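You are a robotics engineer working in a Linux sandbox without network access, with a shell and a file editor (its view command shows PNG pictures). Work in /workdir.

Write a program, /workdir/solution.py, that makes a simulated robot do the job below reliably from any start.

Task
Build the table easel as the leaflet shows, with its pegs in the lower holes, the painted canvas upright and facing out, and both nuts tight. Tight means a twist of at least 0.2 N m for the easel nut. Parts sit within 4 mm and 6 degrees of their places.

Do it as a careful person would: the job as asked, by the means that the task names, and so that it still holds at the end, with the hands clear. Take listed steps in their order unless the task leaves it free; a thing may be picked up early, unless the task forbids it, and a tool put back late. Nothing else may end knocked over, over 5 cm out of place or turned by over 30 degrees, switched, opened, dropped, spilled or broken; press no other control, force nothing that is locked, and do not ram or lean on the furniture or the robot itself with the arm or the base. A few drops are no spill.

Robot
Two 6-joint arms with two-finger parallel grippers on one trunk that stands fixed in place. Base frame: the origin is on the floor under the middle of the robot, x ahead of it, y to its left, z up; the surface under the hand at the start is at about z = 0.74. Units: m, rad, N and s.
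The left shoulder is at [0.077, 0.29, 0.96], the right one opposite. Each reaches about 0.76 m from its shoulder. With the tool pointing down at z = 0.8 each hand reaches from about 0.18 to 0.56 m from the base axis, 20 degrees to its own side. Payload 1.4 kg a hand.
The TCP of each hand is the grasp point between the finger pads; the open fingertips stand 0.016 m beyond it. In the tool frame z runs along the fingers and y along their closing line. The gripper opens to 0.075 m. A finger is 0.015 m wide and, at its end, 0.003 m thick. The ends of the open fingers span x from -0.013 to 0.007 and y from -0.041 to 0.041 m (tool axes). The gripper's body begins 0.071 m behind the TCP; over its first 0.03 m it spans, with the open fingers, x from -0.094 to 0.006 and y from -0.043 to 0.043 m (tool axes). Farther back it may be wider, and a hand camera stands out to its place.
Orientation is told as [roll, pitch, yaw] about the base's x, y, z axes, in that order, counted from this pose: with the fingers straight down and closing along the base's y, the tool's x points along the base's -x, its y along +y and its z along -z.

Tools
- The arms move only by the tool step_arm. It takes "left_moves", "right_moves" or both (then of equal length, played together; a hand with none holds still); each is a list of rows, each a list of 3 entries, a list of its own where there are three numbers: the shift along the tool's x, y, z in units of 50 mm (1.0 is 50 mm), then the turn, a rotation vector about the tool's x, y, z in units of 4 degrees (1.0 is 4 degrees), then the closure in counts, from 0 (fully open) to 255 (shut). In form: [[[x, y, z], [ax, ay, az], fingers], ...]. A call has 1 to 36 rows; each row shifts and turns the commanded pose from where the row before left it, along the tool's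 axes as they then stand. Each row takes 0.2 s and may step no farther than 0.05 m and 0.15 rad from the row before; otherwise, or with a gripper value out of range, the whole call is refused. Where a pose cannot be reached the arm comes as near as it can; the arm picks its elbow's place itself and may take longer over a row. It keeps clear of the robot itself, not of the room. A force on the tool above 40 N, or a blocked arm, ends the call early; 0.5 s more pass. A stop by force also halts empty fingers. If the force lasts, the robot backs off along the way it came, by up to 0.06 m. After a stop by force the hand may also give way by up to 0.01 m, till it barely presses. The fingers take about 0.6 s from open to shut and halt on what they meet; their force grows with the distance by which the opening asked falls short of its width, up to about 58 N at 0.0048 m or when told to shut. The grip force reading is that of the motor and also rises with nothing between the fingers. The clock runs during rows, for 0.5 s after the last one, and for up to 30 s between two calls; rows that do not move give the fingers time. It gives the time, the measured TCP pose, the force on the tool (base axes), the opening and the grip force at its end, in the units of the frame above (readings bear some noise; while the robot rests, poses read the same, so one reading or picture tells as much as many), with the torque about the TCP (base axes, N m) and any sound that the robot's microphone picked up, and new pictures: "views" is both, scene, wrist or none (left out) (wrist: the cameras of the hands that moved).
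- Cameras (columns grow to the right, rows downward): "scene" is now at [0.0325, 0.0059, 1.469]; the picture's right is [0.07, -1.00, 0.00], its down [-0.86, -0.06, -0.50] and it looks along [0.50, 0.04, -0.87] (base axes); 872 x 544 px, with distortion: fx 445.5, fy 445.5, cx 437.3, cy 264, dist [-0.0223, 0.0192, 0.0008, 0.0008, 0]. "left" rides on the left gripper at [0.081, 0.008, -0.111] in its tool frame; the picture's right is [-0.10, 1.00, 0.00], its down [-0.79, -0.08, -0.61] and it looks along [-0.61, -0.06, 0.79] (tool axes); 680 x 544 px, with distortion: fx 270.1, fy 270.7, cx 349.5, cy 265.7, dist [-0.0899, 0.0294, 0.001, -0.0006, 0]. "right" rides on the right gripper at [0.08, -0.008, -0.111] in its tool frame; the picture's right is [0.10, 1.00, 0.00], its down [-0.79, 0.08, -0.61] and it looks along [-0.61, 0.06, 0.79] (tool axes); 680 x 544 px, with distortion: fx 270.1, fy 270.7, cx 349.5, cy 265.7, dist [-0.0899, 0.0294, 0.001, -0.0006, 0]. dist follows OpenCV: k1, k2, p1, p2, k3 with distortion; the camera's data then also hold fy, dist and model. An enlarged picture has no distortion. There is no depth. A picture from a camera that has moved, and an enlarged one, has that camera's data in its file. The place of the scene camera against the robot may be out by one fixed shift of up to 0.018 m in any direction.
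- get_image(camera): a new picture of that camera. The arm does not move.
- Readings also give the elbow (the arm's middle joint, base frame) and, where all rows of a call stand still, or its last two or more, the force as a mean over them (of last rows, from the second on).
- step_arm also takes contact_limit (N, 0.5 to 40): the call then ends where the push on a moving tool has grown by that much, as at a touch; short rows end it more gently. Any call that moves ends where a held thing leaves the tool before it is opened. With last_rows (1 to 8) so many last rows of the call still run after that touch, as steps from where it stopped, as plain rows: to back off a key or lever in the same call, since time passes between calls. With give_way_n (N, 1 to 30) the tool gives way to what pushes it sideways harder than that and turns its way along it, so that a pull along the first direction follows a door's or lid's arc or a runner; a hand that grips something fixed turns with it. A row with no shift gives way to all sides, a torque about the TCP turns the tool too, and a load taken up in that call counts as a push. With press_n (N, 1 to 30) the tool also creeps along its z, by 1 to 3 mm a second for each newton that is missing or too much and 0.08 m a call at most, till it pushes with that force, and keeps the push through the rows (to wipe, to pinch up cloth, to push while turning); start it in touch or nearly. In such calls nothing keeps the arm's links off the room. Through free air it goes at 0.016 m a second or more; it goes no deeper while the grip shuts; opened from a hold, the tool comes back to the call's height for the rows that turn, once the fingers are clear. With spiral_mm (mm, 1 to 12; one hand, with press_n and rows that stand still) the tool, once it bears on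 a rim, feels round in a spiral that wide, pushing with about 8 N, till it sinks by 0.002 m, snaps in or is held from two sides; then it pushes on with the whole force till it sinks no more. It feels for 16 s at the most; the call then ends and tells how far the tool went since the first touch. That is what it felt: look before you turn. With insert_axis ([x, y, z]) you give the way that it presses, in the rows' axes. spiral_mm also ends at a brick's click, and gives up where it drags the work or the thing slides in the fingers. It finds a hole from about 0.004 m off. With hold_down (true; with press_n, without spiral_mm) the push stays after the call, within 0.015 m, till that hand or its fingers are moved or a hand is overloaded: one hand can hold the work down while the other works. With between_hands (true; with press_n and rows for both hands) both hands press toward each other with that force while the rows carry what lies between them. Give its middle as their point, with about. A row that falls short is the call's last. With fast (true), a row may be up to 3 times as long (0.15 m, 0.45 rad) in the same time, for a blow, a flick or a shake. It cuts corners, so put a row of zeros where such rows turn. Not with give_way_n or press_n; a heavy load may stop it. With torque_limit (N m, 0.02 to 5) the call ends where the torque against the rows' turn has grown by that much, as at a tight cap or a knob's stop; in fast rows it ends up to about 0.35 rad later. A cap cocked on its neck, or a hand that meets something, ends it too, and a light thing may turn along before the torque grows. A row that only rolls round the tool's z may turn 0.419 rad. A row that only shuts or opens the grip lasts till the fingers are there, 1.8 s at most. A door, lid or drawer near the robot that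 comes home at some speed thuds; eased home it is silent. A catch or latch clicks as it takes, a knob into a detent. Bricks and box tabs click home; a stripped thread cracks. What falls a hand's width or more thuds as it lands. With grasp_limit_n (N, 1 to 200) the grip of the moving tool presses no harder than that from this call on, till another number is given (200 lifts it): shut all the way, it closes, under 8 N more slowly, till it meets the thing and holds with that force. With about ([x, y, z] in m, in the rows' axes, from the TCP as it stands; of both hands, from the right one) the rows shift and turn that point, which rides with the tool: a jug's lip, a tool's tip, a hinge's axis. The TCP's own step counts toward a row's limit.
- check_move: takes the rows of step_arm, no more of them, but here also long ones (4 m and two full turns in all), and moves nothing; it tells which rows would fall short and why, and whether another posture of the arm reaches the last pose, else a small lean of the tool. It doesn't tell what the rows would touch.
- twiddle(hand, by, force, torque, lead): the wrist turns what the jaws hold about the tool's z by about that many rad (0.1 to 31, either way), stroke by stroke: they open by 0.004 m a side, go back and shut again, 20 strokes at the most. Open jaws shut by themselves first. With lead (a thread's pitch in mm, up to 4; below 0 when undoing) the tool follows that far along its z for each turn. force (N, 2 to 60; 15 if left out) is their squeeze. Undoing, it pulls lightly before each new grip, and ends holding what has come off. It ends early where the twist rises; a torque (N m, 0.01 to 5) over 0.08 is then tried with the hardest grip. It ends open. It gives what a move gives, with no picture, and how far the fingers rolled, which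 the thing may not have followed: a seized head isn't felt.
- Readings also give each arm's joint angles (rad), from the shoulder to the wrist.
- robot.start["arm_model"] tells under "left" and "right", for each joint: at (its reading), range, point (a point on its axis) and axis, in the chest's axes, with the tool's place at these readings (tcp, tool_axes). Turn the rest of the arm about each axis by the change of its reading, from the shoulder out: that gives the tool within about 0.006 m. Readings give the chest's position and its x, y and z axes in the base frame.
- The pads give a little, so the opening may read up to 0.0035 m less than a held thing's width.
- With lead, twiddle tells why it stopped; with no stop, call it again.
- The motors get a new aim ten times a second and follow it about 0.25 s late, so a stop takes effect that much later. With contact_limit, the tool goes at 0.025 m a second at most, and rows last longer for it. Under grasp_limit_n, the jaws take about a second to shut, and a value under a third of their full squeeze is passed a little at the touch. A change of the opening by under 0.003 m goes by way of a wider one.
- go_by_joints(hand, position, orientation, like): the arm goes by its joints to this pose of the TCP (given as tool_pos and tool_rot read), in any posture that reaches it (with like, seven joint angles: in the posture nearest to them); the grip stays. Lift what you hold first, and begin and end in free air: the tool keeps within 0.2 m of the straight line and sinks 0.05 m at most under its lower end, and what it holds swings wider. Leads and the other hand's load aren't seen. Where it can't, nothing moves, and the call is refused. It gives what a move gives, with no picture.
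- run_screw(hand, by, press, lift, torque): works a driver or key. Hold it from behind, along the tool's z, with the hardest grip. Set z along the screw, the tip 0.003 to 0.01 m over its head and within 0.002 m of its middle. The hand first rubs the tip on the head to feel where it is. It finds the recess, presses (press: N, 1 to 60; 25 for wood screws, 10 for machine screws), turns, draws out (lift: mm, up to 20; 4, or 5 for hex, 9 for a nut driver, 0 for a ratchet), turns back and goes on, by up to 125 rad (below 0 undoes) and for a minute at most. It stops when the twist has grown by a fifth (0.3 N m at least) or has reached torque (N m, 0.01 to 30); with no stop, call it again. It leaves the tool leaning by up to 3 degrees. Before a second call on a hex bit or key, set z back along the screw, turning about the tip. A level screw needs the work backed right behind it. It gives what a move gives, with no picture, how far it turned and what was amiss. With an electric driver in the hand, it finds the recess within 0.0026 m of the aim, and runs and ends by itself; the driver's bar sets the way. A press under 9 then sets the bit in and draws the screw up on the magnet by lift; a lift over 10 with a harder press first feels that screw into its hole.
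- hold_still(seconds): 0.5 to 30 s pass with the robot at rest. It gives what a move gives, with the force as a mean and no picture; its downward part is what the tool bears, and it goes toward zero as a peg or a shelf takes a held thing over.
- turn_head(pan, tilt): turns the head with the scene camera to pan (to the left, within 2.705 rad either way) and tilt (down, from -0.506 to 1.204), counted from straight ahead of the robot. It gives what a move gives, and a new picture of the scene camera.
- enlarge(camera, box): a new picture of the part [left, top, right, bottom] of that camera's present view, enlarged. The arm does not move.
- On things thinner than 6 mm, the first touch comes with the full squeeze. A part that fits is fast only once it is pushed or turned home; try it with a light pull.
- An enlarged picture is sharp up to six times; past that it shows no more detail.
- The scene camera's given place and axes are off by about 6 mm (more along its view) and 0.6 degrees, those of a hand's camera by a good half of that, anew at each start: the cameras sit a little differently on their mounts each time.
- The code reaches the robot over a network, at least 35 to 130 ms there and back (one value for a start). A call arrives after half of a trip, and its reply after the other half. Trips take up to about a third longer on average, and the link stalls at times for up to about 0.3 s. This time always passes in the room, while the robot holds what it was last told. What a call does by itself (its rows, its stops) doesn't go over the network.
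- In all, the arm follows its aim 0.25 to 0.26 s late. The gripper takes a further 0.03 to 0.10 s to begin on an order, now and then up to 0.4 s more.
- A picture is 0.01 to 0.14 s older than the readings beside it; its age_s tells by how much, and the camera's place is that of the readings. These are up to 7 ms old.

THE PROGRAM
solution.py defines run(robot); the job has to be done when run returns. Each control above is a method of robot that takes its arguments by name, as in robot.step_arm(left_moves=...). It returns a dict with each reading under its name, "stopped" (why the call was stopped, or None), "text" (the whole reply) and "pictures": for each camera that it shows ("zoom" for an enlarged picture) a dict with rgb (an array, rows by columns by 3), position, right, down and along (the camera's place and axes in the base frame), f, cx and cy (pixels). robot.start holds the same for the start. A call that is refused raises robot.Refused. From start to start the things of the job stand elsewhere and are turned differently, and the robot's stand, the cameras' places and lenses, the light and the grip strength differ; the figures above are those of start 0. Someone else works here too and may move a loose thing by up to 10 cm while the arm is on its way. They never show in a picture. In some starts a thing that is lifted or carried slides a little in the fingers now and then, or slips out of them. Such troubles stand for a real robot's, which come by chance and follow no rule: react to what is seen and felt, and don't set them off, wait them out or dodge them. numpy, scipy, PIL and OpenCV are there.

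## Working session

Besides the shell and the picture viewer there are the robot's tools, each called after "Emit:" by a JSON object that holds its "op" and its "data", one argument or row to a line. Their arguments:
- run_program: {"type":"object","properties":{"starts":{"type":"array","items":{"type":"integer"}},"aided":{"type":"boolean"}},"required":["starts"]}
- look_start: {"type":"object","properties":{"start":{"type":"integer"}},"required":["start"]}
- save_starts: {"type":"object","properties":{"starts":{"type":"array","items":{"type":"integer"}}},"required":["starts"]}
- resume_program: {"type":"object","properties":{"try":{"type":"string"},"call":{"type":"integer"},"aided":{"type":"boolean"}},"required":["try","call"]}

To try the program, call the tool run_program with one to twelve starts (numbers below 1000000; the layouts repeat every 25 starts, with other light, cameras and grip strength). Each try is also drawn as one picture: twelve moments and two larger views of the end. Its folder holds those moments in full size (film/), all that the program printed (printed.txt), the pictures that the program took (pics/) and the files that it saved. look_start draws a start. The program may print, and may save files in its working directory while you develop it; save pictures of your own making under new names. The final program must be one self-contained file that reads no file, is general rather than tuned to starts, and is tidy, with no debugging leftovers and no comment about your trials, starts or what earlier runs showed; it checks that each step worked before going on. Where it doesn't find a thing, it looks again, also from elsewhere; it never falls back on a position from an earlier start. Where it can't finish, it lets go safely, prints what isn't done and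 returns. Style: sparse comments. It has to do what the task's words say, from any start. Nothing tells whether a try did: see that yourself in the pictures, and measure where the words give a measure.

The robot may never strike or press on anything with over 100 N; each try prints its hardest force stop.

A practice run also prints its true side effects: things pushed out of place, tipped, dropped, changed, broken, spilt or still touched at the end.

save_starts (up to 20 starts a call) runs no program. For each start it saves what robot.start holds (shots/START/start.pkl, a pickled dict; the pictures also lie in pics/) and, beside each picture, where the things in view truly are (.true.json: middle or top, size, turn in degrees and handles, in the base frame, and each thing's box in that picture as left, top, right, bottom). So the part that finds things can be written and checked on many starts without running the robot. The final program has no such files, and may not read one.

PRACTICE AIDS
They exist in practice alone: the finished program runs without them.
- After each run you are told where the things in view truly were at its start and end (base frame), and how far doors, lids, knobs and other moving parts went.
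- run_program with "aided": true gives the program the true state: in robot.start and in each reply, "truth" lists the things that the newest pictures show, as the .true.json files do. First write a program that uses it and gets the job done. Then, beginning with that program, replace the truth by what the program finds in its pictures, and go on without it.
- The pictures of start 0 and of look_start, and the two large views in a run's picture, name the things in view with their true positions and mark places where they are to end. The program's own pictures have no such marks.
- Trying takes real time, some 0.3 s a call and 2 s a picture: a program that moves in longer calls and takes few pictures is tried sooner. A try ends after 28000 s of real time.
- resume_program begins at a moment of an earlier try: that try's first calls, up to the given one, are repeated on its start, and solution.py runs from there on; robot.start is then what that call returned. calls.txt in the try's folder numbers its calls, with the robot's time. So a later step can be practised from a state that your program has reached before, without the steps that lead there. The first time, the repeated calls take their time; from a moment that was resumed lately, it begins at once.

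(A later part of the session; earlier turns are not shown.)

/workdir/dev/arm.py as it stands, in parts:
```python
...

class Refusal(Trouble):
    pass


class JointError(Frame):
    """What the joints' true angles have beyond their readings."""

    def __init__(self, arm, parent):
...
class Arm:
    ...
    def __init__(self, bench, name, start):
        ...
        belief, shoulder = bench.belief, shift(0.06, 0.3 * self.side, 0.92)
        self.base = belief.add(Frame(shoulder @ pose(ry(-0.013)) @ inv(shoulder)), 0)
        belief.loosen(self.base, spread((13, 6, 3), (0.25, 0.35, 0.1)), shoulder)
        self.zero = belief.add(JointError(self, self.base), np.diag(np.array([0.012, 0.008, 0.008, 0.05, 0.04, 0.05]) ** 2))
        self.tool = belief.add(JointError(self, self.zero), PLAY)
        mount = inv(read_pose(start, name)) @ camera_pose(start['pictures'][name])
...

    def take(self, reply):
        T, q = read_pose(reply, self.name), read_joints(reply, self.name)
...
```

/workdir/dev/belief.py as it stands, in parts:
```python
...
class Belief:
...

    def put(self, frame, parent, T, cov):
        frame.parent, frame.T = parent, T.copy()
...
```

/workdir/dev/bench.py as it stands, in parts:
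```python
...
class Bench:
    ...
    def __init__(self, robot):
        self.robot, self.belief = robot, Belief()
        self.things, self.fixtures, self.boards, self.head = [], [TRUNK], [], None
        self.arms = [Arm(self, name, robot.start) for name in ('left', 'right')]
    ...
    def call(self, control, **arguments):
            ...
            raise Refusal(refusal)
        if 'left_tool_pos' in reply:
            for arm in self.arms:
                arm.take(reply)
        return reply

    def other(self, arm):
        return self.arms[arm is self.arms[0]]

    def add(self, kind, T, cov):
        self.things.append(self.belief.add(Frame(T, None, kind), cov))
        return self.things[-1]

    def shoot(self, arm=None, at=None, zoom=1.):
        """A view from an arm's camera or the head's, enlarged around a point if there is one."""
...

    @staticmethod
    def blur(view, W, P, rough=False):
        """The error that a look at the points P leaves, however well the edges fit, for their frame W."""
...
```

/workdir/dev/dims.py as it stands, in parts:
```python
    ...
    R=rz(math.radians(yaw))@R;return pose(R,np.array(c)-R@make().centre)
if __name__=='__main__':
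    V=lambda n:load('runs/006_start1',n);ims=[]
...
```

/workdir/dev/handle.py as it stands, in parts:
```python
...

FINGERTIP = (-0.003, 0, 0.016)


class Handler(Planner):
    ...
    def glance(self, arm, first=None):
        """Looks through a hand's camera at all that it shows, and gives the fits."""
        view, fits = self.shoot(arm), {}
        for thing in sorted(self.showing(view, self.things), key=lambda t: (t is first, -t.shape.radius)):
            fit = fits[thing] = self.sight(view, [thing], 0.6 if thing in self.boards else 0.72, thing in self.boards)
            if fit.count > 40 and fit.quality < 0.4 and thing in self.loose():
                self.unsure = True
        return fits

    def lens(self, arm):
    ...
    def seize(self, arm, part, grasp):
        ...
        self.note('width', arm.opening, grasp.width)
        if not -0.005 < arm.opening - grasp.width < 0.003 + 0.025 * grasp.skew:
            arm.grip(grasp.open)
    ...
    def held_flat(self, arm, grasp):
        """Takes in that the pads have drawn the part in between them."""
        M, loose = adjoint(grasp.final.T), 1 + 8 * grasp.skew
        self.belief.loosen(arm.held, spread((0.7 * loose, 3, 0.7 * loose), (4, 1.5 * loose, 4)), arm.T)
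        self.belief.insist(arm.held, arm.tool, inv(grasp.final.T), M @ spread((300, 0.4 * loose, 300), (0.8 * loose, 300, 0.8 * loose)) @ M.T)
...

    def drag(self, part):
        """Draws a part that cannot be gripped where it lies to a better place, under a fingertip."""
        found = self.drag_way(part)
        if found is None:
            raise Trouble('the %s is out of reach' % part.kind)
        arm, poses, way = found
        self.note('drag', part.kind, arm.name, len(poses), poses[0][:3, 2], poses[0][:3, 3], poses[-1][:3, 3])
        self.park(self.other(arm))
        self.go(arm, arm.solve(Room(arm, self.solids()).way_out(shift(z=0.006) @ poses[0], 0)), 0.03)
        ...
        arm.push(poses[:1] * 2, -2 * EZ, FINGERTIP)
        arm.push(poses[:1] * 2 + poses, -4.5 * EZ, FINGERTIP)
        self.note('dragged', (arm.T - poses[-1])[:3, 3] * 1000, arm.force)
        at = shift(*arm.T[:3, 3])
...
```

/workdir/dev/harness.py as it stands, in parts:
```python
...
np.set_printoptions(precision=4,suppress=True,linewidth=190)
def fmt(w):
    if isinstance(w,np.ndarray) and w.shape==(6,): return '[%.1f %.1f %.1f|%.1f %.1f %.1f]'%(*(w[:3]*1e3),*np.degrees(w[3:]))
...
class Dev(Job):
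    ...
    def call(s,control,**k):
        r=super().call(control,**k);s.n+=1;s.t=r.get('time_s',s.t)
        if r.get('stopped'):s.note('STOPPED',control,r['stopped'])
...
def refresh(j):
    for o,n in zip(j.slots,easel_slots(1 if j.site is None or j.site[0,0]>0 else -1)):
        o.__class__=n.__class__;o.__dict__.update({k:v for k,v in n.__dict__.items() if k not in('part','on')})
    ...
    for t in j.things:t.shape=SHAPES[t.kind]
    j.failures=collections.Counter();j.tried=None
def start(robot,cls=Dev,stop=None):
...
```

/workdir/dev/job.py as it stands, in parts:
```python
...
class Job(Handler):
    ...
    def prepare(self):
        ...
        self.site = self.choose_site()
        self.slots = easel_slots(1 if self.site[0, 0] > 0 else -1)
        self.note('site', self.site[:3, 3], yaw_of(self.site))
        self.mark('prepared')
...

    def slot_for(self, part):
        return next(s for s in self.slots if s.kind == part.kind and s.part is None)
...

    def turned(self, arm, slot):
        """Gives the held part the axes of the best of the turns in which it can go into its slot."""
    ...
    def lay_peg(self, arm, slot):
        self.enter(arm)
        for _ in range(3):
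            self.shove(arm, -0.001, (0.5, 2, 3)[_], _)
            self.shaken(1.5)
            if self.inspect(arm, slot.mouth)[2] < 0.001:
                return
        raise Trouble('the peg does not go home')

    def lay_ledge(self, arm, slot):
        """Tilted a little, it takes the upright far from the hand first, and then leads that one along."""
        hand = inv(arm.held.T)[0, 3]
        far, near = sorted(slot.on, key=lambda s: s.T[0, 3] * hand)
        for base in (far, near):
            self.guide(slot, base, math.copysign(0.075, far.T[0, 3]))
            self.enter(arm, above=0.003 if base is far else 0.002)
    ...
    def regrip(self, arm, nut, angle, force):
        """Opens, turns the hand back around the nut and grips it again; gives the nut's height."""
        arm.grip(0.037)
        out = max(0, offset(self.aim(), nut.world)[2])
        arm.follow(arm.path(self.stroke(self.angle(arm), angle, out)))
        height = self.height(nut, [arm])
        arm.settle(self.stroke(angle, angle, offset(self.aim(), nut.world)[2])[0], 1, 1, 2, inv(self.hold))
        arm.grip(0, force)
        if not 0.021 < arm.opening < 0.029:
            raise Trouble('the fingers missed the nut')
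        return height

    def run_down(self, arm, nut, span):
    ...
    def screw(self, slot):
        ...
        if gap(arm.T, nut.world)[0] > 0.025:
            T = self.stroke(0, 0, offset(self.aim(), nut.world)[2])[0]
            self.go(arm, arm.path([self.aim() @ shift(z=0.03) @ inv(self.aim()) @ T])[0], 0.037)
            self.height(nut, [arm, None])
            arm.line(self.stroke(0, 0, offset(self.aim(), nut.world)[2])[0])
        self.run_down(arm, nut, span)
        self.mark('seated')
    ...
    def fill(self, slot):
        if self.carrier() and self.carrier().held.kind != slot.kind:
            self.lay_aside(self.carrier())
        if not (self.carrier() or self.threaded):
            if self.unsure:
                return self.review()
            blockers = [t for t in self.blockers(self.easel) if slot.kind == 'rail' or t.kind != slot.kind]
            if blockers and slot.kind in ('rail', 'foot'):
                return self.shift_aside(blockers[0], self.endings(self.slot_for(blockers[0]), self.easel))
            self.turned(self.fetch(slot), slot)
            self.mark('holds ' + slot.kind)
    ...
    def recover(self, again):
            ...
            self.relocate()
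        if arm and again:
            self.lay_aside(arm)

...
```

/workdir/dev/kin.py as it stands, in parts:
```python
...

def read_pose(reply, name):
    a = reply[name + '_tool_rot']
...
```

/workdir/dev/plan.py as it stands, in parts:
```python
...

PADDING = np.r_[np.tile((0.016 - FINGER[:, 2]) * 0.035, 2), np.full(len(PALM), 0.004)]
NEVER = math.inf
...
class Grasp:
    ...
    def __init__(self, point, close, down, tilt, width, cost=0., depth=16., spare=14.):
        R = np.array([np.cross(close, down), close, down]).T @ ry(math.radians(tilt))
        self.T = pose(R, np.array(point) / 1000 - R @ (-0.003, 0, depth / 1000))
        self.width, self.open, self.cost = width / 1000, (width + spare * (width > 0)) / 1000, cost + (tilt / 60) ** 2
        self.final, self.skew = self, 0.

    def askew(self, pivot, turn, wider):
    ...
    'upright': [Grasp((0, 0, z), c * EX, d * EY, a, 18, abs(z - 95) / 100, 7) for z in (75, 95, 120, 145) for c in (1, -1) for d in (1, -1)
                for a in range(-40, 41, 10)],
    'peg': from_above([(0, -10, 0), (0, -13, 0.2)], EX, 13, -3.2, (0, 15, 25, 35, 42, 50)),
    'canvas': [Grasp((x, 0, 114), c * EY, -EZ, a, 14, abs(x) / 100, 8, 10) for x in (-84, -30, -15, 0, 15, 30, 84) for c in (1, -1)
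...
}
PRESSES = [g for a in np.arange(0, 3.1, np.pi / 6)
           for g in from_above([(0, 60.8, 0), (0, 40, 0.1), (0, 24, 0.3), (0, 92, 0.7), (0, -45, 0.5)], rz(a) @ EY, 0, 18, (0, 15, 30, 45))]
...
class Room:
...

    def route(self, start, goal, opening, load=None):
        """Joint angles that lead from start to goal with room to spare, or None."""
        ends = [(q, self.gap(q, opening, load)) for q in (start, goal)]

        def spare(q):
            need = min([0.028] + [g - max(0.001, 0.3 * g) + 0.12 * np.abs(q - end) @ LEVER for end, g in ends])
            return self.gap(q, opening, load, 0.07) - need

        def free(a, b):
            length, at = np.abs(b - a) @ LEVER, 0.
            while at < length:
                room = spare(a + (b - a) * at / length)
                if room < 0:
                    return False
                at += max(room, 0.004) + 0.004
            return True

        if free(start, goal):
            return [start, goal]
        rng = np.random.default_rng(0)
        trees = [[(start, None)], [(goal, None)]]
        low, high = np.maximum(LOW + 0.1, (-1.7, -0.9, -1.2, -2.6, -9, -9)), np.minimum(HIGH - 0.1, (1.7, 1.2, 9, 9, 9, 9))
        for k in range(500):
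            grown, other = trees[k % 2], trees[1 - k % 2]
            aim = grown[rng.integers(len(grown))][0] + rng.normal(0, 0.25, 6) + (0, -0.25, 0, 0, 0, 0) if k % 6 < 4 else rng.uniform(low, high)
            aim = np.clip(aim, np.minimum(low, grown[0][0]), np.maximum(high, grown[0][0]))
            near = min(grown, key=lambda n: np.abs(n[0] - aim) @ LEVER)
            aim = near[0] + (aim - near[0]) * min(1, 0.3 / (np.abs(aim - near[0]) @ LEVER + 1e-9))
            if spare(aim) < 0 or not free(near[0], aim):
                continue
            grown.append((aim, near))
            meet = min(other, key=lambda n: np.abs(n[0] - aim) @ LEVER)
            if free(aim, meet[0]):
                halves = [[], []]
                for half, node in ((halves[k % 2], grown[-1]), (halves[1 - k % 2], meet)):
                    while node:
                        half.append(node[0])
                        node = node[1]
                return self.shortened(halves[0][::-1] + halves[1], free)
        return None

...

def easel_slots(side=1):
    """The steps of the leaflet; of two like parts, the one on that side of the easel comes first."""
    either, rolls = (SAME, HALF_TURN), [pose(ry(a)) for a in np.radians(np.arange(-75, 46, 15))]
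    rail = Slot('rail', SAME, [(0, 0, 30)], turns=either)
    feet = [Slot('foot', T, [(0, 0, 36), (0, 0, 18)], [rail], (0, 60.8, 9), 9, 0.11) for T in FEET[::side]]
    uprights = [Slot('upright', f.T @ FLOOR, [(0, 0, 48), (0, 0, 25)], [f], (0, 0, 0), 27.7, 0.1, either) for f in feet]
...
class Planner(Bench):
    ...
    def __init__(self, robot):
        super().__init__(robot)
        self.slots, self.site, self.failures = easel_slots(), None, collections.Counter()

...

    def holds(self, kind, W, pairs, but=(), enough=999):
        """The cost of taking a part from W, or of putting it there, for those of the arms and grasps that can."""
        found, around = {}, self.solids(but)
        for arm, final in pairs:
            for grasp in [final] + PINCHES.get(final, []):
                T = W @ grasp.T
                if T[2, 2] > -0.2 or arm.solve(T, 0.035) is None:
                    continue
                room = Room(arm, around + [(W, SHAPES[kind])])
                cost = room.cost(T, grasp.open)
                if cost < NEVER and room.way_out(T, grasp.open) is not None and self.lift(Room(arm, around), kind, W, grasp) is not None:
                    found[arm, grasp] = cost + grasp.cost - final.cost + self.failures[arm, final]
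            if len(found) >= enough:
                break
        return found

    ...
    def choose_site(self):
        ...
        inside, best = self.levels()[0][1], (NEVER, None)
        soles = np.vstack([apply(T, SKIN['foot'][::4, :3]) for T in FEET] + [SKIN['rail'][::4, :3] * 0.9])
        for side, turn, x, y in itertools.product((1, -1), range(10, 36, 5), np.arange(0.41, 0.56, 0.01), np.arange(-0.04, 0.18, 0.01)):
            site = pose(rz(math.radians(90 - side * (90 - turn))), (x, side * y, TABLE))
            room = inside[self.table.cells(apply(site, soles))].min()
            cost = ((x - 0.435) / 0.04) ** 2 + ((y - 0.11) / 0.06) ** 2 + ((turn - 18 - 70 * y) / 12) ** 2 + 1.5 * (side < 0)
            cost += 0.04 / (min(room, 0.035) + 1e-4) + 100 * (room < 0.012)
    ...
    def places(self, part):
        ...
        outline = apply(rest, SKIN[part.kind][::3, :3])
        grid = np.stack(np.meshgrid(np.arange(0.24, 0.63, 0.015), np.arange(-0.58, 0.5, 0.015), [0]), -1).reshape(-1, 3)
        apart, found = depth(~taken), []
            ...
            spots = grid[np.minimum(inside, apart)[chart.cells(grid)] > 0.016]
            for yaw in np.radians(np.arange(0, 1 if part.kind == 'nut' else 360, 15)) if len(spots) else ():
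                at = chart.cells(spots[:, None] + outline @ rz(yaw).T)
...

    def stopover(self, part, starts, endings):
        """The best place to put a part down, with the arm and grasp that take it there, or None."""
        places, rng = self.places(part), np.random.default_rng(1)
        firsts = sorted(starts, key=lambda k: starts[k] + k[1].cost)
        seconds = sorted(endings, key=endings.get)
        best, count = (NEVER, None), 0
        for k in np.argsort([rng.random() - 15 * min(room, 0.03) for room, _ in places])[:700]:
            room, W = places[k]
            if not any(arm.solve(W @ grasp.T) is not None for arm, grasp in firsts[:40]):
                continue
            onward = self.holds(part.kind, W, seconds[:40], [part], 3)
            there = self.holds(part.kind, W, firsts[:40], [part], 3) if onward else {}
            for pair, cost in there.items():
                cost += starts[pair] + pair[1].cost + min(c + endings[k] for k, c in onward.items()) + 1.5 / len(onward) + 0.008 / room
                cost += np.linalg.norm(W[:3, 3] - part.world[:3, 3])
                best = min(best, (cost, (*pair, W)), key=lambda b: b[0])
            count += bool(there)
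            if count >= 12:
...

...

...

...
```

View /workdir/pics/s.png

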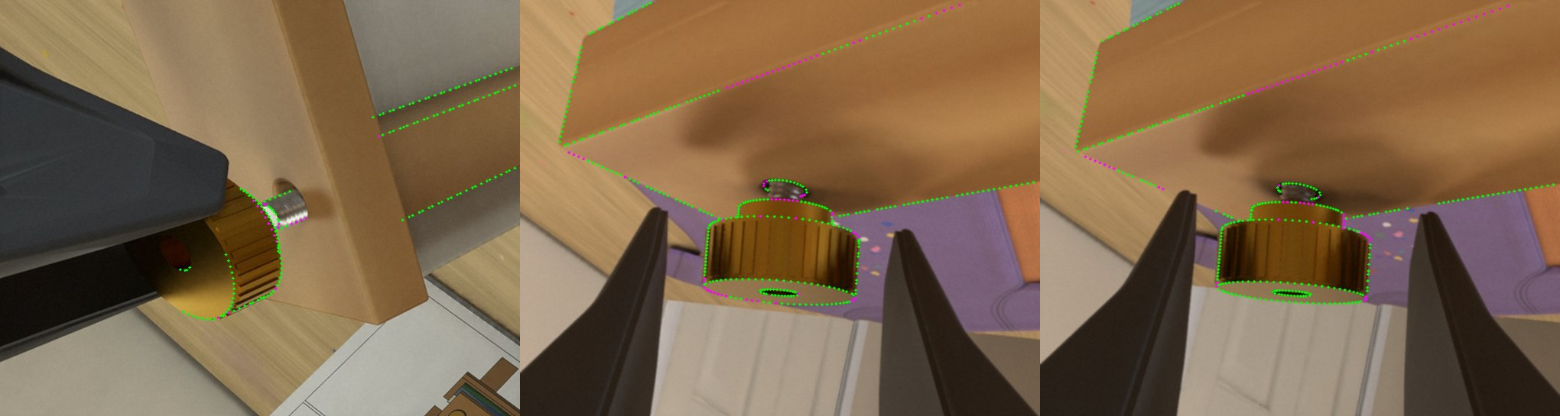

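```bash
cd /workdir; cp -r dev dev_bak5; cd dev; sed -i "s/{sys.argv\[1\]}\*/{sys.argv[1]}/" sh.py; python - <<'E'
from sub import sub
sub('kin.py','''def read_pose(''','''def strain(side, T):
    """How near the ends of its joints an arm is at each of many tool poses; infinite where it has no room left."""
    R = T[:, :3, :3] @ DOWN
    x, y, z = (T[:, :3, 3] + R @ (CRANK, 0, HAND) - (0.06, 0.3 * side, 0.96)).T
    q1 = np.arctan2(y, x)
    across = np.cos(q1) * R[:, 1].T - np.sin(q1) * R[:, 0].T
    pitch = np.arctan2(np.cos(q1) * R[:, 0, 2] + np.sin(q1) * R[:, 1, 2], R[:, 2, 2])
    r, z, fore = np.hypot(x, y) - 0.02 + WRIST * np.sin(pitch), z + WRIST * np.cos(pitch), math.hypot(FORE, FORE_UP)
    bend = np.arccos(np.clip((r * r + z * z - UPPER ** 2 - fore ** 2) / (2 * UPPER * fore), -1, 1))
    q2, q3 = np.arctan2(r, z) - np.arctan2(fore * np.sin(bend), UPPER + fore * np.cos(bend)), bend - math.atan2(FORE, FORE_UP)
    q = np.c_[q1, q2, q3, pitch - q2 - q3, -np.arcsin(np.clip(across[2], -1, 1)), np.arctan2(across[0], across[1])]
    margin = np.minimum(np.minimum(q - LOW, HIGH - q).min(1), (bend - 0.15) * 0.4)
    return np.where(margin > 0.05, 0.06 / np.maximum(margin, 0.05), np.inf)


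def read_pose(''')
s=open('plan.py').read()
a=s.index('    def route(self');b=s.index('    @staticmethod\n    def shortened')
s=s[:a]+'''    def route(self, start, goal, opening, load=None):
        """Joint angles that lead from start to goal with room to spare, or None."""
        ends = [(q, self.gap(q, opening, load)) for q in (start, goal)]
        for room, tries in ((0.028, 60), (0.016, 200), (0.009, 500)):
            def spare(q):
                need = min([room] + [g - max(0.001, 0.3 * g) + 140 * room ** 2 * np.abs(q - end) @ LEVER for end, g in ends])
                return self.gap(q, opening, load, 0.07) - need

            if found := self.explore(start, goal, spare, tries):
                return found
        return None

    def explore(self, start, goal, spare, tries):
        """Grows a tree of moves from either end, first straight back and up, till the two meet."""
        def free(a, b):
            length, at = np.abs(b - a) @ LEVER, 0.
            while at < length:
                room = spare(a + (b - a) * at / length)
                if room < 0:
                    return False
                at += max(room, 0.004) + 0.004
            return True

        if free(start, goal):
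            return [start, goal]
        rng = np.random.default_rng(tries)
        trees = [[(start, None)], [(goal, None)]]
        low, high = np.maximum(LOW + 0.1, (-1.7, -0.9, -1.2, -2.6, -9, -9)), np.minimum(HIGH - 0.1, (1.7, 1.2, 9, 9, 9, 9))
        for k in range(tries):
            grown, other = trees[k % 2], trees[1 - k % 2]
            near = grown[-1] if k < 16 else grown[rng.integers(len(grown))]
            T = self.arm.pose(near[0])
            if k < 16 or k % 8 < 2:
                aim = self.arm.solve(shift(*0.05 * unit(EZ - T[:3, 2] + rng.normal(0, 0.4, 3))) @ T)
            else:
                aim = near[0] + rng.normal(0, 0.25, 6) + (0, -0.25, 0, 0, 0, 0) if k % 8 < 6 else rng.uniform(low, high)
            if aim is None:
                continue
            aim = np.clip(aim, np.minimum(low, grown[0][0]), np.maximum(high, grown[0][0]))
            near = min(grown, key=lambda n: np.abs(n[0] - aim) @ LEVER)
            aim = near[0] + (aim - near[0]) * min(1, 0.3 / (np.abs(aim - near[0]) @ LEVER + 1e-9))
            if spare(aim) < 0 or not free(near[0], aim):
                continue
            grown.append((aim, near))
            meet = min(other, key=lambda n: np.abs(n[0] - aim) @ LEVER)
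            if all(spare(aim + (meet[0] - aim) * t) > 0 for t in (0.5, 0.25, 0.75)) and free(aim, meet[0]):
                halves = [[], []]
                for half, node in ((halves[k % 2], grown[-1]), (halves[1 - k % 2], meet)):
                    while node:
                        half.append(node[0])
                        node = node[1]
                return self.shortened(halves[0][::-1] + halves[1], free)
        return None

'''+s[b:]
a=s.index('    def stopover(self');b=s.index('    def drag_way(self')
s=s[:a]+'''    def stopover(self, part, starts, endings):
        """The cheapest way from a start to an ending by one or two places to put the part down: its cost and first leg; or None."""
        places = self.places(part) if starts and part.kind != 'canvas' else []
        if not places:
            return None
        order = np.argsort(np.random.default_rng(1).random(len(places)) - [15 * min(room, 0.03) for room, _ in places])
        places = [places[k] for k in order[:1500]]
        grasps = list(dict.fromkeys(GRASPS[part.kind] + [grasp for _, grasp in starts]))
        pairs, tools = list(itertools.product(self.arms, grasps)), np.array([grasp.T for grasp in grasps])
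        link = np.array([np.concatenate([strain(a.side, inv(a.base.T) @ W @ tools) for a in self.arms]) for _, W in places], np.float32)
        lying = np.array([1 + 0.008 / room + np.linalg.norm(W[:3, 3] - part.world[:3, 3]) for room, W in places], np.float32)
        first, last = (np.array([costs.get(pair, NEVER) for pair in pairs], np.float32) for costs in (starts, endings))
        own = np.array([grasp.cost + self.failures[arm, grasp] for arm, grasp in pairs], np.float32)
        later, sound = self.to_come(part), set()
        for stops in (1, 2):
            for _ in range(250):
                value, hops = last + own * 0.01, []
                for _ in range(stops):
                    useful = np.flatnonzero(value < NEVER)
                    onward = np.c_[link[:, useful] + value[useful], np.full(len(link), NEVER, np.float32)]
                    there = link + (lying + onward.min(1) + 1.5 / ((onward < NEVER).sum(1, dtype=np.float32) + 0.1))[:, None]
                    hops.append((there.argmin(0), np.r_[useful, 0][onward.argmin(1)]))
                    value = there.min(0) + own
                k = (value + first).argmin()
                cost, legs = value[k] + first[k], []
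                if cost == NEVER:
                    break
                for place_for, pair_for in hops[::-1]:
                    legs += [(place_for[k], k), (place_for[k], pair_for[place_for[k]])]
                    k = legs[-1][1]
                for leg in set(legs) - sound:
                    if self.holds(part.kind, places[leg[0]][1], [pairs[leg[1]]], [part], more=later):
                        sound.add(leg)
                    else:
                        link[leg] = NEVER
                        lying[leg[0]] += 0.25
                        own[leg[1]] += 0.05
                if sound >= set(legs):
                    return cost, *pairs[legs[0][1]], places[legs[0][0]][1]
        return None

    def to_come(self, part):
        """The parts of the easel that will stand by the time this part is wanted."""
        slot = self.slot_for(part)
        return [(self.easel @ s.T, SHAPES[s.kind]) for s in self.slots[:self.slots.index(slot)] if s.part is None]

    def slot_for(self, part):
        return next(s for s in self.slots if s.kind == part.kind and s.part is None)

    def starts(self, part, W=None, enough=999, more=()):
        """The grasps in which a part can be taken where it lies; aslant only where few others can."""
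        found = {}
        for grasps in (GRASPS[part.kind], ASLANT.get(part.kind, [])):
            if len(found) < min(enough, 4):
                found |= self.holds(part.kind, part.world if W is None else W, itertools.product(self.arms, grasps), [part], enough, more)
        return found

'''+s[b:]
open('plan.py','w').write(s)
sub('plan.py','''        self.final, self.skew = self, 0.
''','''        self.final, self.skew, self.slant = self, 0., 0.

    def aslant(self, axis, degrees):
        """This grasp leant about a bar's length, the lower fingertip as high as before; good for a short carry."""
        other = copy.copy(self)
        other.final, other.slant = other, abs(math.radians(degrees))
        tip = shift(*apply(self.T, FINGERTIP))
        other.T = shift(z=0.3 * self.width * other.slant) @ tip @ pose(rot(math.radians(degrees) * axis)) @ inv(tip) @ self.T
        other.cost = self.cost + 5 * other.slant
        return other
''','''PADDING =''','''FINGERTIP = (-0.003, 0, 0.016)
PADDING =''','''R @ (-0.003, 0, depth / 1000))''','''R @ (FINGERTIP[0], 0, depth / 1000))''',
'''                for a in range(-40, 41, 10)],''','''                for a in range(-40, 41, 10)]
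    + [Grasp((0, 0, z), c * EX, d * EY, 0, 18, 1.5, 12.5) for z in (75, 110, 145) for c in (1, -1) for d in (1, -1)],''',
'''PRESSES = ''','''ASLANT = {kind: [g.aslant(axis, s * a) for g in GRASPS[kind] for a in angles for s in (1, -1)]
          for kind, axis, angles in (('rail', EX, (8, 15)), ('foot', EY, (8, 15)), ('ledge', EX, (5, 9)), ('head', EX, (7, 13)))}
PRESSES = ''',
'''but=(), enough=999):''','''but=(), enough=999, more=()):''','''found, around = {}, self.solids(but)''','''found, around = {}, self.solids(but) + list(more)''',
'''def easel_slots(side=1):
    """The steps of the leaflet; of two like parts, the one on that side of the easel comes first."""''','''def easel_slots():
    """The steps of the leaflet."""''','''for T in FEET[::side]]''','''for T in FEET]''',
'''        for side, turn, x, y in itertools.product((1, -1), range(10, 36, 5), np.arange(0.41, 0.56, 0.01), np.arange(-0.04, 0.18, 0.01)):
            site = pose(rz(math.radians(90 - side * (90 - turn))), (x, side * y, TABLE))''','''        for turn, x, y in itertools.product(range(0, 36, 5), np.arange(0.41, 0.56, 0.01), np.arange(-0.12, 0.18, 0.01)):
            site = pose(rz(math.radians(turn)), (x, y, TABLE))''',
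'''((y - 0.11) / 0.06) ** 2 + ((turn - 18 - 70 * y) / 12) ** 2 + 1.5 * (side < 0)''','''((y - 0.11) / 0.09) ** 2 + ((turn - 14 - 100 * y) / 9) ** 2''',
'''np.arange(0, 1 if part.kind == 'nut' else 360, 15)''','''np.arange(0, 360, 15)''',
'''            if len(way) > 1 and all(len(self.holds(part.kind, T, self.pairs(part.kind), [part], 2)) > 1 for T in turned):''',
'''            if len(way) > 2 and all(len(self.starts(part, T, 3)) > 2 for T in turned + way[-2:-1]):''',
'''    def pairs(self, kind):
        return [(arm, grasp) for arm in self.arms for grasp in GRASPS[kind]]

''','',
'''        for arm, final in pairs:
            for grasp in [final] + PINCHES.get(final, []):
                T = W @ grasp.T
                if T[2, 2] > -0.2 or arm.solve(T, 0.035) is None:
                    continue
                room = Room(arm, around + [(W, SHAPES[kind])])
                cost = room.cost(T, grasp.open)
                if cost < NEVER and room.way_out(T, grasp.open) is not None and self.lift(Room(arm, around), kind, W, grasp) is not None:
                    found[arm, grasp] = cost + grasp.cost - final.cost + self.failures[arm, final]
            if len(found) >= enough:
                break
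        return found''','''        for arm in self.arms:
            grasps = [g for a, final in pairs if a is arm for g in [final] + PINCHES.get(final, [])]
            tools = W @ np.reshape([g.T for g in grasps], (-1, 4, 4))
            room = Room(arm, around + [(W, SHAPES[kind])])
            for k in np.flatnonzero((strain(arm.side, inv(arm.base.T) @ tools, 0.02) < NEVER) & (tools[:, 2, 2] < -0.2)):
                grasp, T = grasps[k], tools[k]
                cost = room.cost(T, grasp.open)
                if cost < NEVER and room.way_out(T, grasp.open) is not None and self.lift(Room(arm, around), kind, W, grasp) is not None:
                    found[arm, grasp] = cost + grasp.cost - grasp.final.cost + self.failures[arm, grasp.final]
                    if len(found) >= enough:
                        return found
        return found''','''itertools.product(self.arms, grasps), [part], enough, more)''','''[(a, g) for a in self.arms for g in grasps], [part], enough, more)''')
sub('kin.py','def strain(side, T):','def strain(side, T, least=0.05):','np.where(margin > 0.05, 0.06 / np.maximum(margin, 0.05), np.inf)','np.where(margin > least, 0.06 / np.maximum(margin, least), np.inf)')

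sub('belief.py','''    def put(self''','''    def snapshot(self):
        """Gives a function that takes back all that is learnt from now on."""
        P, states = self.P.copy(), [(f, dict(vars(f))) for f in self.slots]

        def undo():
            self.P = P.copy()
            for frame, state in states:
                vars(frame).update(state)
        return undo

    def put(self''')
sub('arm.py','''        self.base = belief.add(Frame(shoulder @ pose(ry(-0.013)) @ inv(shoulder)), 0)
        belief.loosen(self.base, spread((13, 6, 3), (0.25, 0.35, 0.1)), shoulder)
        self.zero = belief.add(JointError(self, self.base), np.diag(np.array([0.012, 0.008, 0.008, 0.05, 0.04, 0.05]) ** 2))
''','''        self.base = belief.add(Frame(shoulder @ pose(ry(-0.013)) @ inv(shoulder)), 0)
        self.zero = belief.add(JointError(self, self.base), 0)
        self.distrust(1)
''','''    def take(self, reply):''','''    def distrust(self, share):
        """Adds a share of the doubt that there is at first about the arm's mount and its joints' zeros."""
        self.bench.belief.loosen(self.base, share * spread((13, 6, 3), (0.25, 0.35, 0.1)), shift(0.06, 0.3 * self.side, 0.92))
        self.bench.belief.loosen(self.zero, share * np.diag(np.array([0.012, 0.008, 0.008, 0.05, 0.04, 0.05]) ** 2))

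    def take(self, reply):''','''class Refusal(Trouble):
    pass
''','''class Refusal(Trouble):
    pass


class Overtime(Exception):
    pass
''')
sub('bench.py','''        if 'left_tool_pos' in reply:
            for arm in self.arms:
                arm.take(reply)
''','''        if 'left_tool_pos' in reply:
            for arm in self.arms:
                arm.take(reply)
        if reply.get('time_s', 0) > self.deadline:
            raise Overtime('it has taken too long')
''','''        self.robot, self.belief = robot, Belief()
''','''        self.robot, self.belief, self.deadline = robot, Belief(), 3000
''')
sub('handle.py','''FINGERTIP = (-0.003, 0, 0.016)

''','','''        view, fits = self.shoot(arm), {}
        for thing in sorted(self.showing(view, self.things), key=lambda t: (t is first, -t.shape.radius)):
            fit = fits[thing] = self.sight(view, [thing], 0.6 if thing in self.boards else 0.72, thing in self.boards)
            if fit.count > 40 and fit.quality < 0.4 and thing in self.loose():
                self.unsure = True
        return fits
''','''        view, undo = self.shoot(arm), self.belief.snapshot()
        shown = sorted(self.showing(view, self.things), key=lambda t: (t is first, -t.shape.radius))
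        fits = self.sights(view, shown)
        resting = [t for t in shown if t.parent is None and t is not self.slots[0].part and fits[t].count > 25]
        if len(resting) > 2 and sum(fits[t].good for t in resting) < len(resting) / 2:
            for lead in [resting] + [[t] for t in resting[:5]] + [None]:
                undo()
                arm.refresh()
                if lead:
                    arm.distrust(0.3)
                    again = self.sights(view, [t for t in shown if [t] != lead]) if self.sight(view, lead, 0.5, True).good else {}
                    if sum(again[t].good for t in resting if t in again) >= max(2, 0.6 * len(resting)):
                        fits |= again
                        break
            self.note('lost', arm.name, lead and len(lead))
        if any(fit.count > 40 and fit.quality < 0.4 and thing in self.loose() for thing, fit in fits.items()):
            self.unsure = True
        return fits

    def sights(self, view, things):
        return {t: self.sight(view, [t], 0.6 if t in self.boards else 0.72, t in self.boards) for t in things}
''','''< 0.003 + 0.025 * grasp.skew:''','''< 0.003 + 0.025 * grasp.skew + 0.012 * grasp.slant:''',
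'''        M, loose = adjoint(grasp.final.T), 1 + 8 * grasp.skew
''','''        M, loose = adjoint(grasp.final.T), 1 + 8 * grasp.skew + 30 * grasp.slant
''','''        arm.push(poses[:1] * 2 + poses, -4.5 * EZ, FINGERTIP)
''','''        arm.push(poses[:1] * 2, -4.5 * EZ, FINGERTIP)
        lead = np.zeros(3)
        for k in [*range(0, len(poses) - 3, 6), len(poses) - 2, len(poses) - 2]:
            arm.push(poses[k:k + 7], -4.5 * EZ + lead, FINGERTIP)
            lead = np.clip(lead + 110 * (poses[k:k + 7][-1] - arm.T)[:3, 3] * (1, 1, 0), -3, 3)
''','''        arm, poses, way = found
''','''        arm, poses, way = found
        self.tried = arm, part
''','''        found = self.drag_way(part)
        if found is None:
            raise Trouble('the %s is out of reach' % part.kind)
''','','def drag(self, part):','def drag(self, part, found):')
s=open('job.py').read()
a=s.index('    def slot_for(self');b=s.index('    def turned(self')
s=s[:a]+'''    def shift_aside(self, part, endings, worth=NEVER):
        """Puts a part where it is easier to take, if there is a way that is worth it; tells whether it did."""
        starts = self.starts(part)
        found = self.stopover(part, starts, endings)
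        if found and found[0] < worth:
            cost, arm, grasp, W = found
            self.note('aside', part.kind, arm.name, cost, grasp.slant, W[:3, 3], yaw_of(W))
            self.take(arm, part, grasp)
            self.put_down(arm, W)
        elif worth == NEVER and (found := self.drag_way(part)):
            self.drag(part, found)
        else:
            return False
        self.mark('aside')
        return True

    def lay_aside(self, arm):
        part = arm.held
        found = self.stopover(part, {(arm, self.present_grasp(arm)): 0}, self.endings(self.slot_for(part), self.easel))
        if found:
            self.put_down(arm, found[3])
        return bool(found)

    def make_room(self, slot):
        """Clears the site, and brings near what will be out of reach once the easel stands; tells whether it moved a part."""
        blockers = [t for t in self.blockers(self.easel) if t.kind != slot.kind]
        far = [t for t in self.loose() if t.kind not in ('canvas', 'rail') and slot.kind == 'rail' and self.moves[t.kind] < 3
               and not self.behind_canvas(t) and len(self.starts(t, None, 3, self.to_come(t))) < 3]
        for part in blockers + far:
            self.moves[part.kind] += 1
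            if self.moves[part.kind] < 9 and self.shift_aside(part, self.endings(self.slot_for(part), self.easel)):
                return True
        return False

    def behind_canvas(self, part):
        return part.kind in ('head', 'nut') and any(np.linalg.norm((part.middle - c.middle)[:2]) < 0.13 for c in self.loose('canvas'))

    def fetch(self, slot):
        """Brings a part for the slot into a hand, in a grasp that can put it in."""
        for turn in range(6):
            if not self.loose(slot.kind):
                self.review()
                self.hunt(8, slot.kind)
            parts = sorted(self.loose(slot.kind), key=lambda p: -len(self.starts(p, None, 8)))
            if not parts:
                raise Trouble('the %s is not to be found' % slot.kind)
            endings = self.endings(slot, self.easel, [t for t in self.loose() if t not in parts]) or self.endings(slot, self.easel)
            choices = [(cost + endings[arm, grasp.final], part, arm, grasp) for part in parts
                       for (arm, grasp), cost in self.holds(part.kind, part.world, endings, [part]).items()]
            cost, part, arm, grasp = min(choices, key=lambda c: c[0], default=(NEVER, None, None, None))
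            worth = cost * (1.8 if slot.kind == 'nut' else 1) - 3 * turn
            if worth > min(endings.values(), default=0) + 2 and any(self.shift_aside(p, endings, worth) for p in parts):
                continue
            if part:
                self.note('fetch', part.kind, arm.name, cost, len(choices), grasp.T[:3, 3], grasp.T[:3, 2])
                self.take(arm, part, grasp)
                return arm
            self.unsure = True
            break
        raise Trouble('no grasp was found for the %s' % slot.kind)

'''+s[b:]
open('job.py','w').write(s)
sub('job.py','''        self.slots = easel_slots(1 if self.site[0, 0] > 0 else -1)
''','','''            blockers = [t for t in self.blockers(self.easel) if slot.kind == 'rail' or t.kind != slot.kind]
            if blockers and slot.kind in ('rail', 'foot'):
                return self.shift_aside(blockers[0], self.endings(self.slot_for(blockers[0]), self.easel))
''','''            if slot.kind in ('rail', 'foot') and self.make_room(slot):
                return
''','''        for _ in range(3):
            self.shove(arm, -0.001, (0.5, 2, 3)[_], _)
            self.shaken(1.5)
            if self.inspect(arm, slot.mouth)[2] < 0.001:
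''','''        for force, wiggle, near in ((0.5, 0, 0.001), (2, 1, 0.001), (3, 2, 0.002), (4, 2, 0.003)):
            self.shove(arm, -0.001, force, wiggle)
            self.shaken(1.5)
            if self.inspect(arm, slot.mouth)[2] < near:
''','''        arm.grip(0.037)
        out = max(0, offset(self.aim(), nut.world)[2])
        arm.follow(arm.path(self.stroke(self.angle(arm), angle, out)))
        height = self.height(nut, [arm])
        arm.settle(self.stroke(angle, angle, offset(self.aim(), nut.world)[2])[0], 1, 1, 2, inv(self.hold))
        arm.grip(0, force)
        if not 0.021 < arm.opening < 0.029:
            raise Trouble('the fingers missed the nut')
        return height
''','''        for _ in range(3):
            arm.grip(0.037)
            out = max(0, offset(self.aim(), nut.world)[2])
            arm.follow(arm.path(self.stroke(self.angle(arm), angle, out)))
            height = self.height(nut, [arm])
            goal = self.stroke(angle, angle, offset(self.aim(), nut.world)[2])[0]
            for within, tries in ((1.2, 2), (2.5, 3)):
                arm.settle(goal, within, within, tries, inv(self.hold))
            arm.grip(0, force)
            if 0.021 < arm.opening < 0.029:
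                return height
        raise Trouble('the fingers missed the nut')
''','''            T = self.stroke(0, 0, offset(self.aim(), nut.world)[2])[0]
            self.go(arm, arm.path([self.aim() @ shift(z=0.03) @ inv(self.aim()) @ T])[0], 0.037)
            self.height(nut, [arm, None])
            arm.line(self.stroke(0, 0, offset(self.aim(), nut.world)[2])[0])
''','''            out = offset(self.aim(), nut.world)[2]
            above = self.room(arm).way_out(self.stroke(-span / 2, -span / 2, out)[0], 0.037, far=0.03)
            self.go(arm, arm.path([self.stroke(-span / 2, -span / 2, out + 0.016)[0] if above is None else above])[0], 0.037)
            self.height(nut, [arm, None])
            arm.line(self.stroke(-span / 2, -span / 2, offset(self.aim(), nut.world)[2])[0])
''','''        if arm and again:
            self.lay_aside(arm)''','''        if arm and again:
            self.lay_aside(arm)''','''            self.lay_aside(self.carrier())
''','''            if not self.lay_aside(self.carrier()):
                raise Trouble('there is no place to put the %s down' % self.carrier().held.kind)
''')
sub('plan.py','''self.failures = easel_slots(), None, collections.Counter()''','''self.failures, self.moves = easel_slots(), None, collections.Counter(), collections.Counter()''')
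sub('harness.py','''easel_slots(1 if j.site is None or j.site[0,0]>0 else -1)''','easel_slots()','j.tried=None','j.tried=None;j.moves=collections.Counter();j.deadline=3000',
'''        r=super().call(control,**k)''','''        if time.time()-T0>LIMIT[0]:s.note('REAL TIME UP');raise KeyboardInterrupt
        r=super().call(control,**k)''','def fmt(w):','T0=time.time();LIMIT=[3400]\ndef fmt(w):')
E
cat > fake.py <<'E'
import sys;sys.path.insert(0,'/workdir/dev')
from ck import *
class FA(Arm):
    def error(s,q,b=0):return np.zeros(6)
    def anchor(s,again=False):s.command=s.read
    def load(s,q):return np.zeros(6)
    def put(s,q,f=None):
        s.read=q;s.slack=np.zeros(6);s.refresh();s.bench.n+=1
        if f is not None and not s.held:s.opening=(1-f/255)*WIDEST
        if s.bench.n>3000:raise Overtime('calls')
    def follow(s,path,free=True,fingers=None):s.put(path[-1],fingers)
    def push(s,poses,*a):s.put(s.path(poses)[-1])
    def grip(s,o,force=0):s.opening=o or (s.width+.001 if s.held else s.bench.want)
class OK:good=True;quality=1;count=100
class Fake(Job):
    n=0;want=.03;log=None
    def note(s,*w):
        if w[0] in('aside','drag','fetch','TROUBLE'):s.log.append(' '.join(map(fmt,w[:4] if w[0]!='TROUBLE' else w)))
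        if w[0]=='aside' and w[4]:s.log[-1]+=' slant'
    def glance(s,arm,first=None):return {first:OK}
    def close_look(s,*a):pass
    def feel(s,arm):pass
    def held_flat(s,*a):pass
    def review(s):
        s.unsure=False
        for a in s.arms:s.park(a)
    def hunt(s,*a):pass
    def relocate(s):return True
    def watch(s,eyes,parts,K,span):return set(parts),set()
    def vantage(s,*a):return None
    def surround(s,arm,part,grasp,goal,above):s.want=grasp.width;super().surround(arm,part,grasp,goal,above)
    def run_down(s,arm,nut,span):
        s.log.append('span %.1f'%span);nut.T=inv(nut.parent.world)@s.aim();arm.follow(arm.path(s.stroke(0,-span,0)))
    def height(s,*a):return 0
    def regrip(s,arm,nut,a,f):arm.follow(arm.path(s.stroke(a,a,0)))
    def twist(s,arm,g):return True
def fake(n,rng=None):
    if isinstance(n,tuple):b=ck(*n);b.__class__=Fake;del b.note;b.n=0
    else:b=mock(n,Fake);b.site=b.choose_site()
    for a in b.arms:a.read=a.q;a.__class__=FA;a.refresh()
    b.log=[];return b
if __name__=='__main__':
    for n in eval(sys.argv[1]):
        t0=time.time();b=fake(n)
        try:b.build();r='OK'
        except (Trouble,Overtime) as e:r='FAIL '+str(e);cv2.imwrite('/tmp/f_%s.png'%(n if isinstance(n,int) else n[0]),show(b,n))
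        L=[l for l in b.log if not l.startswith('fetch') or float(l.split()[3])>3]
        print(n,r,'%.0fs'%(time.time()-t0),'%.2f %.2f %.0f'%(*b.site[:2,3],math.degrees(yaw_of(b.site))),'|'.join(k+('*%d'%c if c>1 else '') for k,c in [(k,len(list(g))) for k,g in itertools.groupby(L)]).replace('left','L').replace('right ','R ').replace('aside','as'),flush=True)
E
export OMP_NUM_THREADS=1 OPENBLAS_NUM_THREADS=1; python /tmp/a3.py; timeout 200 python fake.py "[0,2]" & timeout 200 python fake.py "[1,3]"; wait
```

```text
8 left None [ 0.3483 -0.0482  0.8902] [ 0.7323  0.0967 -0.6741] [-1.0555  0.4665  0.1692 -1.0049  0.7342  1.3174] gap 0.0176 goal 0.0400 other [ 0.504  -0.1016  1.0276]
   route True 1.6 without other True 0.0175988198264616
4 right None [0.3924 0.0088 0.8017] [-0.1635  0.4604 -0.8726] [ 0.6809  0.7496 -0.0248 -0.8947  0.4903  1.1879] gap 0.0053 goal 0.0400 other [0.1292 0.5603 0.9814]
   route True 0.3 without other True 0.005338379393439402
11 left None [0.5768 0.1017 0.9027] [ 0.4344 -0.9007  0.0093] [-0.0976  0.8564  0.2921 -2.7191 -1.0236  0.0124] gap 0.0031 goal 0.0400 other [ 0.1302 -0.5607  0.9821]
   route True 4.0 without other True 0.003079090288338873
4 left head [0.5804 0.3012 0.8069] [-0.0324  0.5123 -0.8582] [-0.2234  1.3498 -1.0333 -0.1391  0.5113 -1.4875] gap 0.0130 goal 0.0400 other [ 0.1285 -0.557   0.9817]
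   route True 0.6 without other True 0.01299571631439593
0 OK 30s 0.43 0.11 25 as foot L 2.897|drag ledge L 9|as ledge L 4.678|span 2.5|as nut R 3.698|span 3.2
1 OK 32s 0.43 0.08 20 as head R 3.451|as foot L 13.33 slant|as foot R 3.241|as peg R 1.805|as nut R 3.821|span 2.3|as nut R 3.718|span 3.3
2 OK 34s 0.43 0.05 20 as foot R 2.712|as nut R 3.707|as ledge L 7.207|as ledge R 3.202|as head L 3.634|span 2.3|as nut R 3.744|span 3.3
3 OK 39s 0.43 0.11 25 drag foot L 3*8|drag nut L 4|as nut L 4.378|as rail L 4.904 slant|as foot R 3.043|as ledge L 3.539|span 2.5|as nut R 3.148|span 3.3
```

```bash
cd /workdir/dev; export OMP_NUM_THREADS=1 OPENBLAS_NUM_THREADS=1; (timeout 570 python fake.py "range(4,15)" > /tmp/o1 2>&1 &) ; cat > /tmp/a5.py <<'E'
import sys;sys.path.insert(0,'/workdir/dev')
from fake import *
b=fake(3);p=b.blockers(b.site)[0];slot=b.slot_for(p);E=b.endings(slot,b.easel);st=b.starts(p)
print(len(st),len(E),collections.Counter(a.name for a,g in st))
H=b.holds;L=[]
def h(kind,W,pairs,but,enough=999,more=()):
    r=H(kind,W,pairs,but,enough,more);L.append((W[:2,3],yaw_of(W),pairs[0][0].name,pairs[0] in st,pairs[0][1].T[:3,3],pairs[0][1].T[2,2],bool(r)));return r
b.holds=h
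print(b.stopover(p,st,E),len(L))
for l in L[:8]+L[-14:]:print(*map(fmt,l))
E
python /tmp/a5.py
```

```text
41 11 Counter({'right': 21, 'left': 20})
None 10
[0.6504 0.2118] 2.094 left False [0.     0.103  0.0205] -0.9659 True
[ 0.5335 -0.4   ] 1.571 right True [0.     0.037  0.0205] -0.9659 True
[0.6504 0.2118] 2.094 right False [0.     0.1102 0.0173] -0.6428 False
[ 0.5335 -0.4   ] 1.571 right False [0.     0.1102 0.0173] -0.6428 True
[ 0.4366 -0.4166] 0.7854 right True [0.     0.037  0.0205] -0.9659 True
[ 0.4366 -0.4166] 0.7854 right False [0.     0.1114 0.0155] -0.5 False
[0.6504 0.2118] 2.094 right False [0.     0.1114 0.0155] -0.5 False
[ 0.4066 -0.4166] 0.7854 left False [0.     0.1114 0.0155] -0.5 False
[0.6504 0.2118] 2.094 left False [0.     0.103  0.0205] -0.9659 True
[ 0.5335 -0.4   ] 1.571 right True [0.     0.037  0.0205] -0.9659 True
[0.6504 0.2118] 2.094 right False [0.     0.1102 0.0173] -0.6428 False
[ 0.5335 -0.4   ] 1.571 right False [0.     0.1102 0.0173] -0.6428 True
[ 0.4366 -0.4166] 0.7854 right True [0.     0.037  0.0205] -0.9659 True
[ 0.4366 -0.4166] 0.7854 right False [0.     0.1114 0.0155] -0.5 False
[0.6504 0.2118] 2.094 right False [0.     0.1114 0.0155] -0.5 False
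[ 0.4066 -0.4166] 0.7854 left False [0.     0.1114 0.0155] -0.5 False
[ 0.4066 -0.4166] 0.7854 right True [0.     0.037  0.0205] -0.9659 True
[0.6504 0.2118] 2.094 left False [0.     0.1114 0.0155] -0.5 False
```

```bash
cd /workdir/dev; export OMP_NUM_THREADS=1 OPENBLAS_NUM_THREADS=1; sleep 100; cat /tmp/o1; python - <<'E'
from sub import sub
sub('plan.py','''        order = np.argsort(np.random.default_rng(1).random(len(places)) - [15 * min(room, 0.03) for room, _ in places])
        places = [places[k] for k in order[:1500]]
''','','''        return found

    def stopover''','''        return list({(*np.round(W[:2, 3] / 0.04), round(yaw_of(W), 1)): (room, W) for room, W in sorted(found, key=lambda f: f[0])}.values())

    def stopover''','np.arange(0.24, 0.63, 0.015), np.arange(-0.58, 0.5, 0.015)','np.arange(0.24, 0.67, 0.01), np.arange(-0.58, 0.6, 0.01)')
sub('job.py','''        starts = self.starts(part)
        found = self.stopover(part, starts, endings)
''','''        starts = self.starts(part)
        found = self.stopover(part, starts, endings)
        if not found and part in self.blockers(self.easel):
            found = self.stopover(part, starts, {(arm, grasp): grasp.cost for arm in self.arms for grasp in GRASPS[part.kind]})
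''')
E
cat >> /tmp/a5.py <<'E'
P=b.places(p);print(len(P));sheet([show(b,3,[(W,p.shape) for r,W in P[::9]])],1,1)
E
python /tmp/a5.py | tail -12
```

```text
4 OK 32s 0.43 0.08 20 as nut R 3.542|as foot R 2.404|as peg R 1.766|as peg R 1.724|as ledge L 3.819|span 2.3|as nut R 3.04|span 3.3
5 OK 32s 0.41 0.06 20 as foot R 2.501|as nut L 3.513|as peg R 1.815|as peg R 1.738|as ledge L 4.882|span 2.3|as nut R 3.213|span 3.0
6 OK 32s 0.46 -0.01 15 as ledge R 3.634|as ledge R 3.183|drag head L 3|as head L 7.265|as head R 2.296|as nut R 4.53|span 1.8|as nut R 3.796|span 1.9
[0.6935 0.18  ] 1.571 left False [0.     0.1114 0.0155] -0.5 False
[ 0.4166 -0.4166] 0.7854 right True [0.     0.037  0.0205] -0.9659 True
[0.6935 0.18  ] 1.571 left False [0.     0.1066 0.0199] -0.866 False
[0.6504 0.2218] 2.094 right False [0.     0.1102 0.0173] -0.6428 False
[ 0.5335 -0.41  ] 1.571 right True [0.     0.037  0.0205] -0.9659 True
[ 0.5335 -0.41  ] 1.571 right False [0.     0.1102 0.0173] -0.6428 True
[0.6604 0.2118] 2.094 right False [0.     0.1102 0.0173] -0.6428 False
[ 0.5135 -0.2   ] 1.571 left False [0.     0.1114 0.0155] -0.5 False
[ 0.5135 -0.2   ] 1.571 right True [0.     0.0426 0.0188] -0.766 False
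[0.6927 0.1639] 1.309 left False [0.     0.1114 0.0155] -0.5 False
[0.6927 0.1639] 1.309 left False [0.     0.1066 0.0199] -0.866 True
408
```

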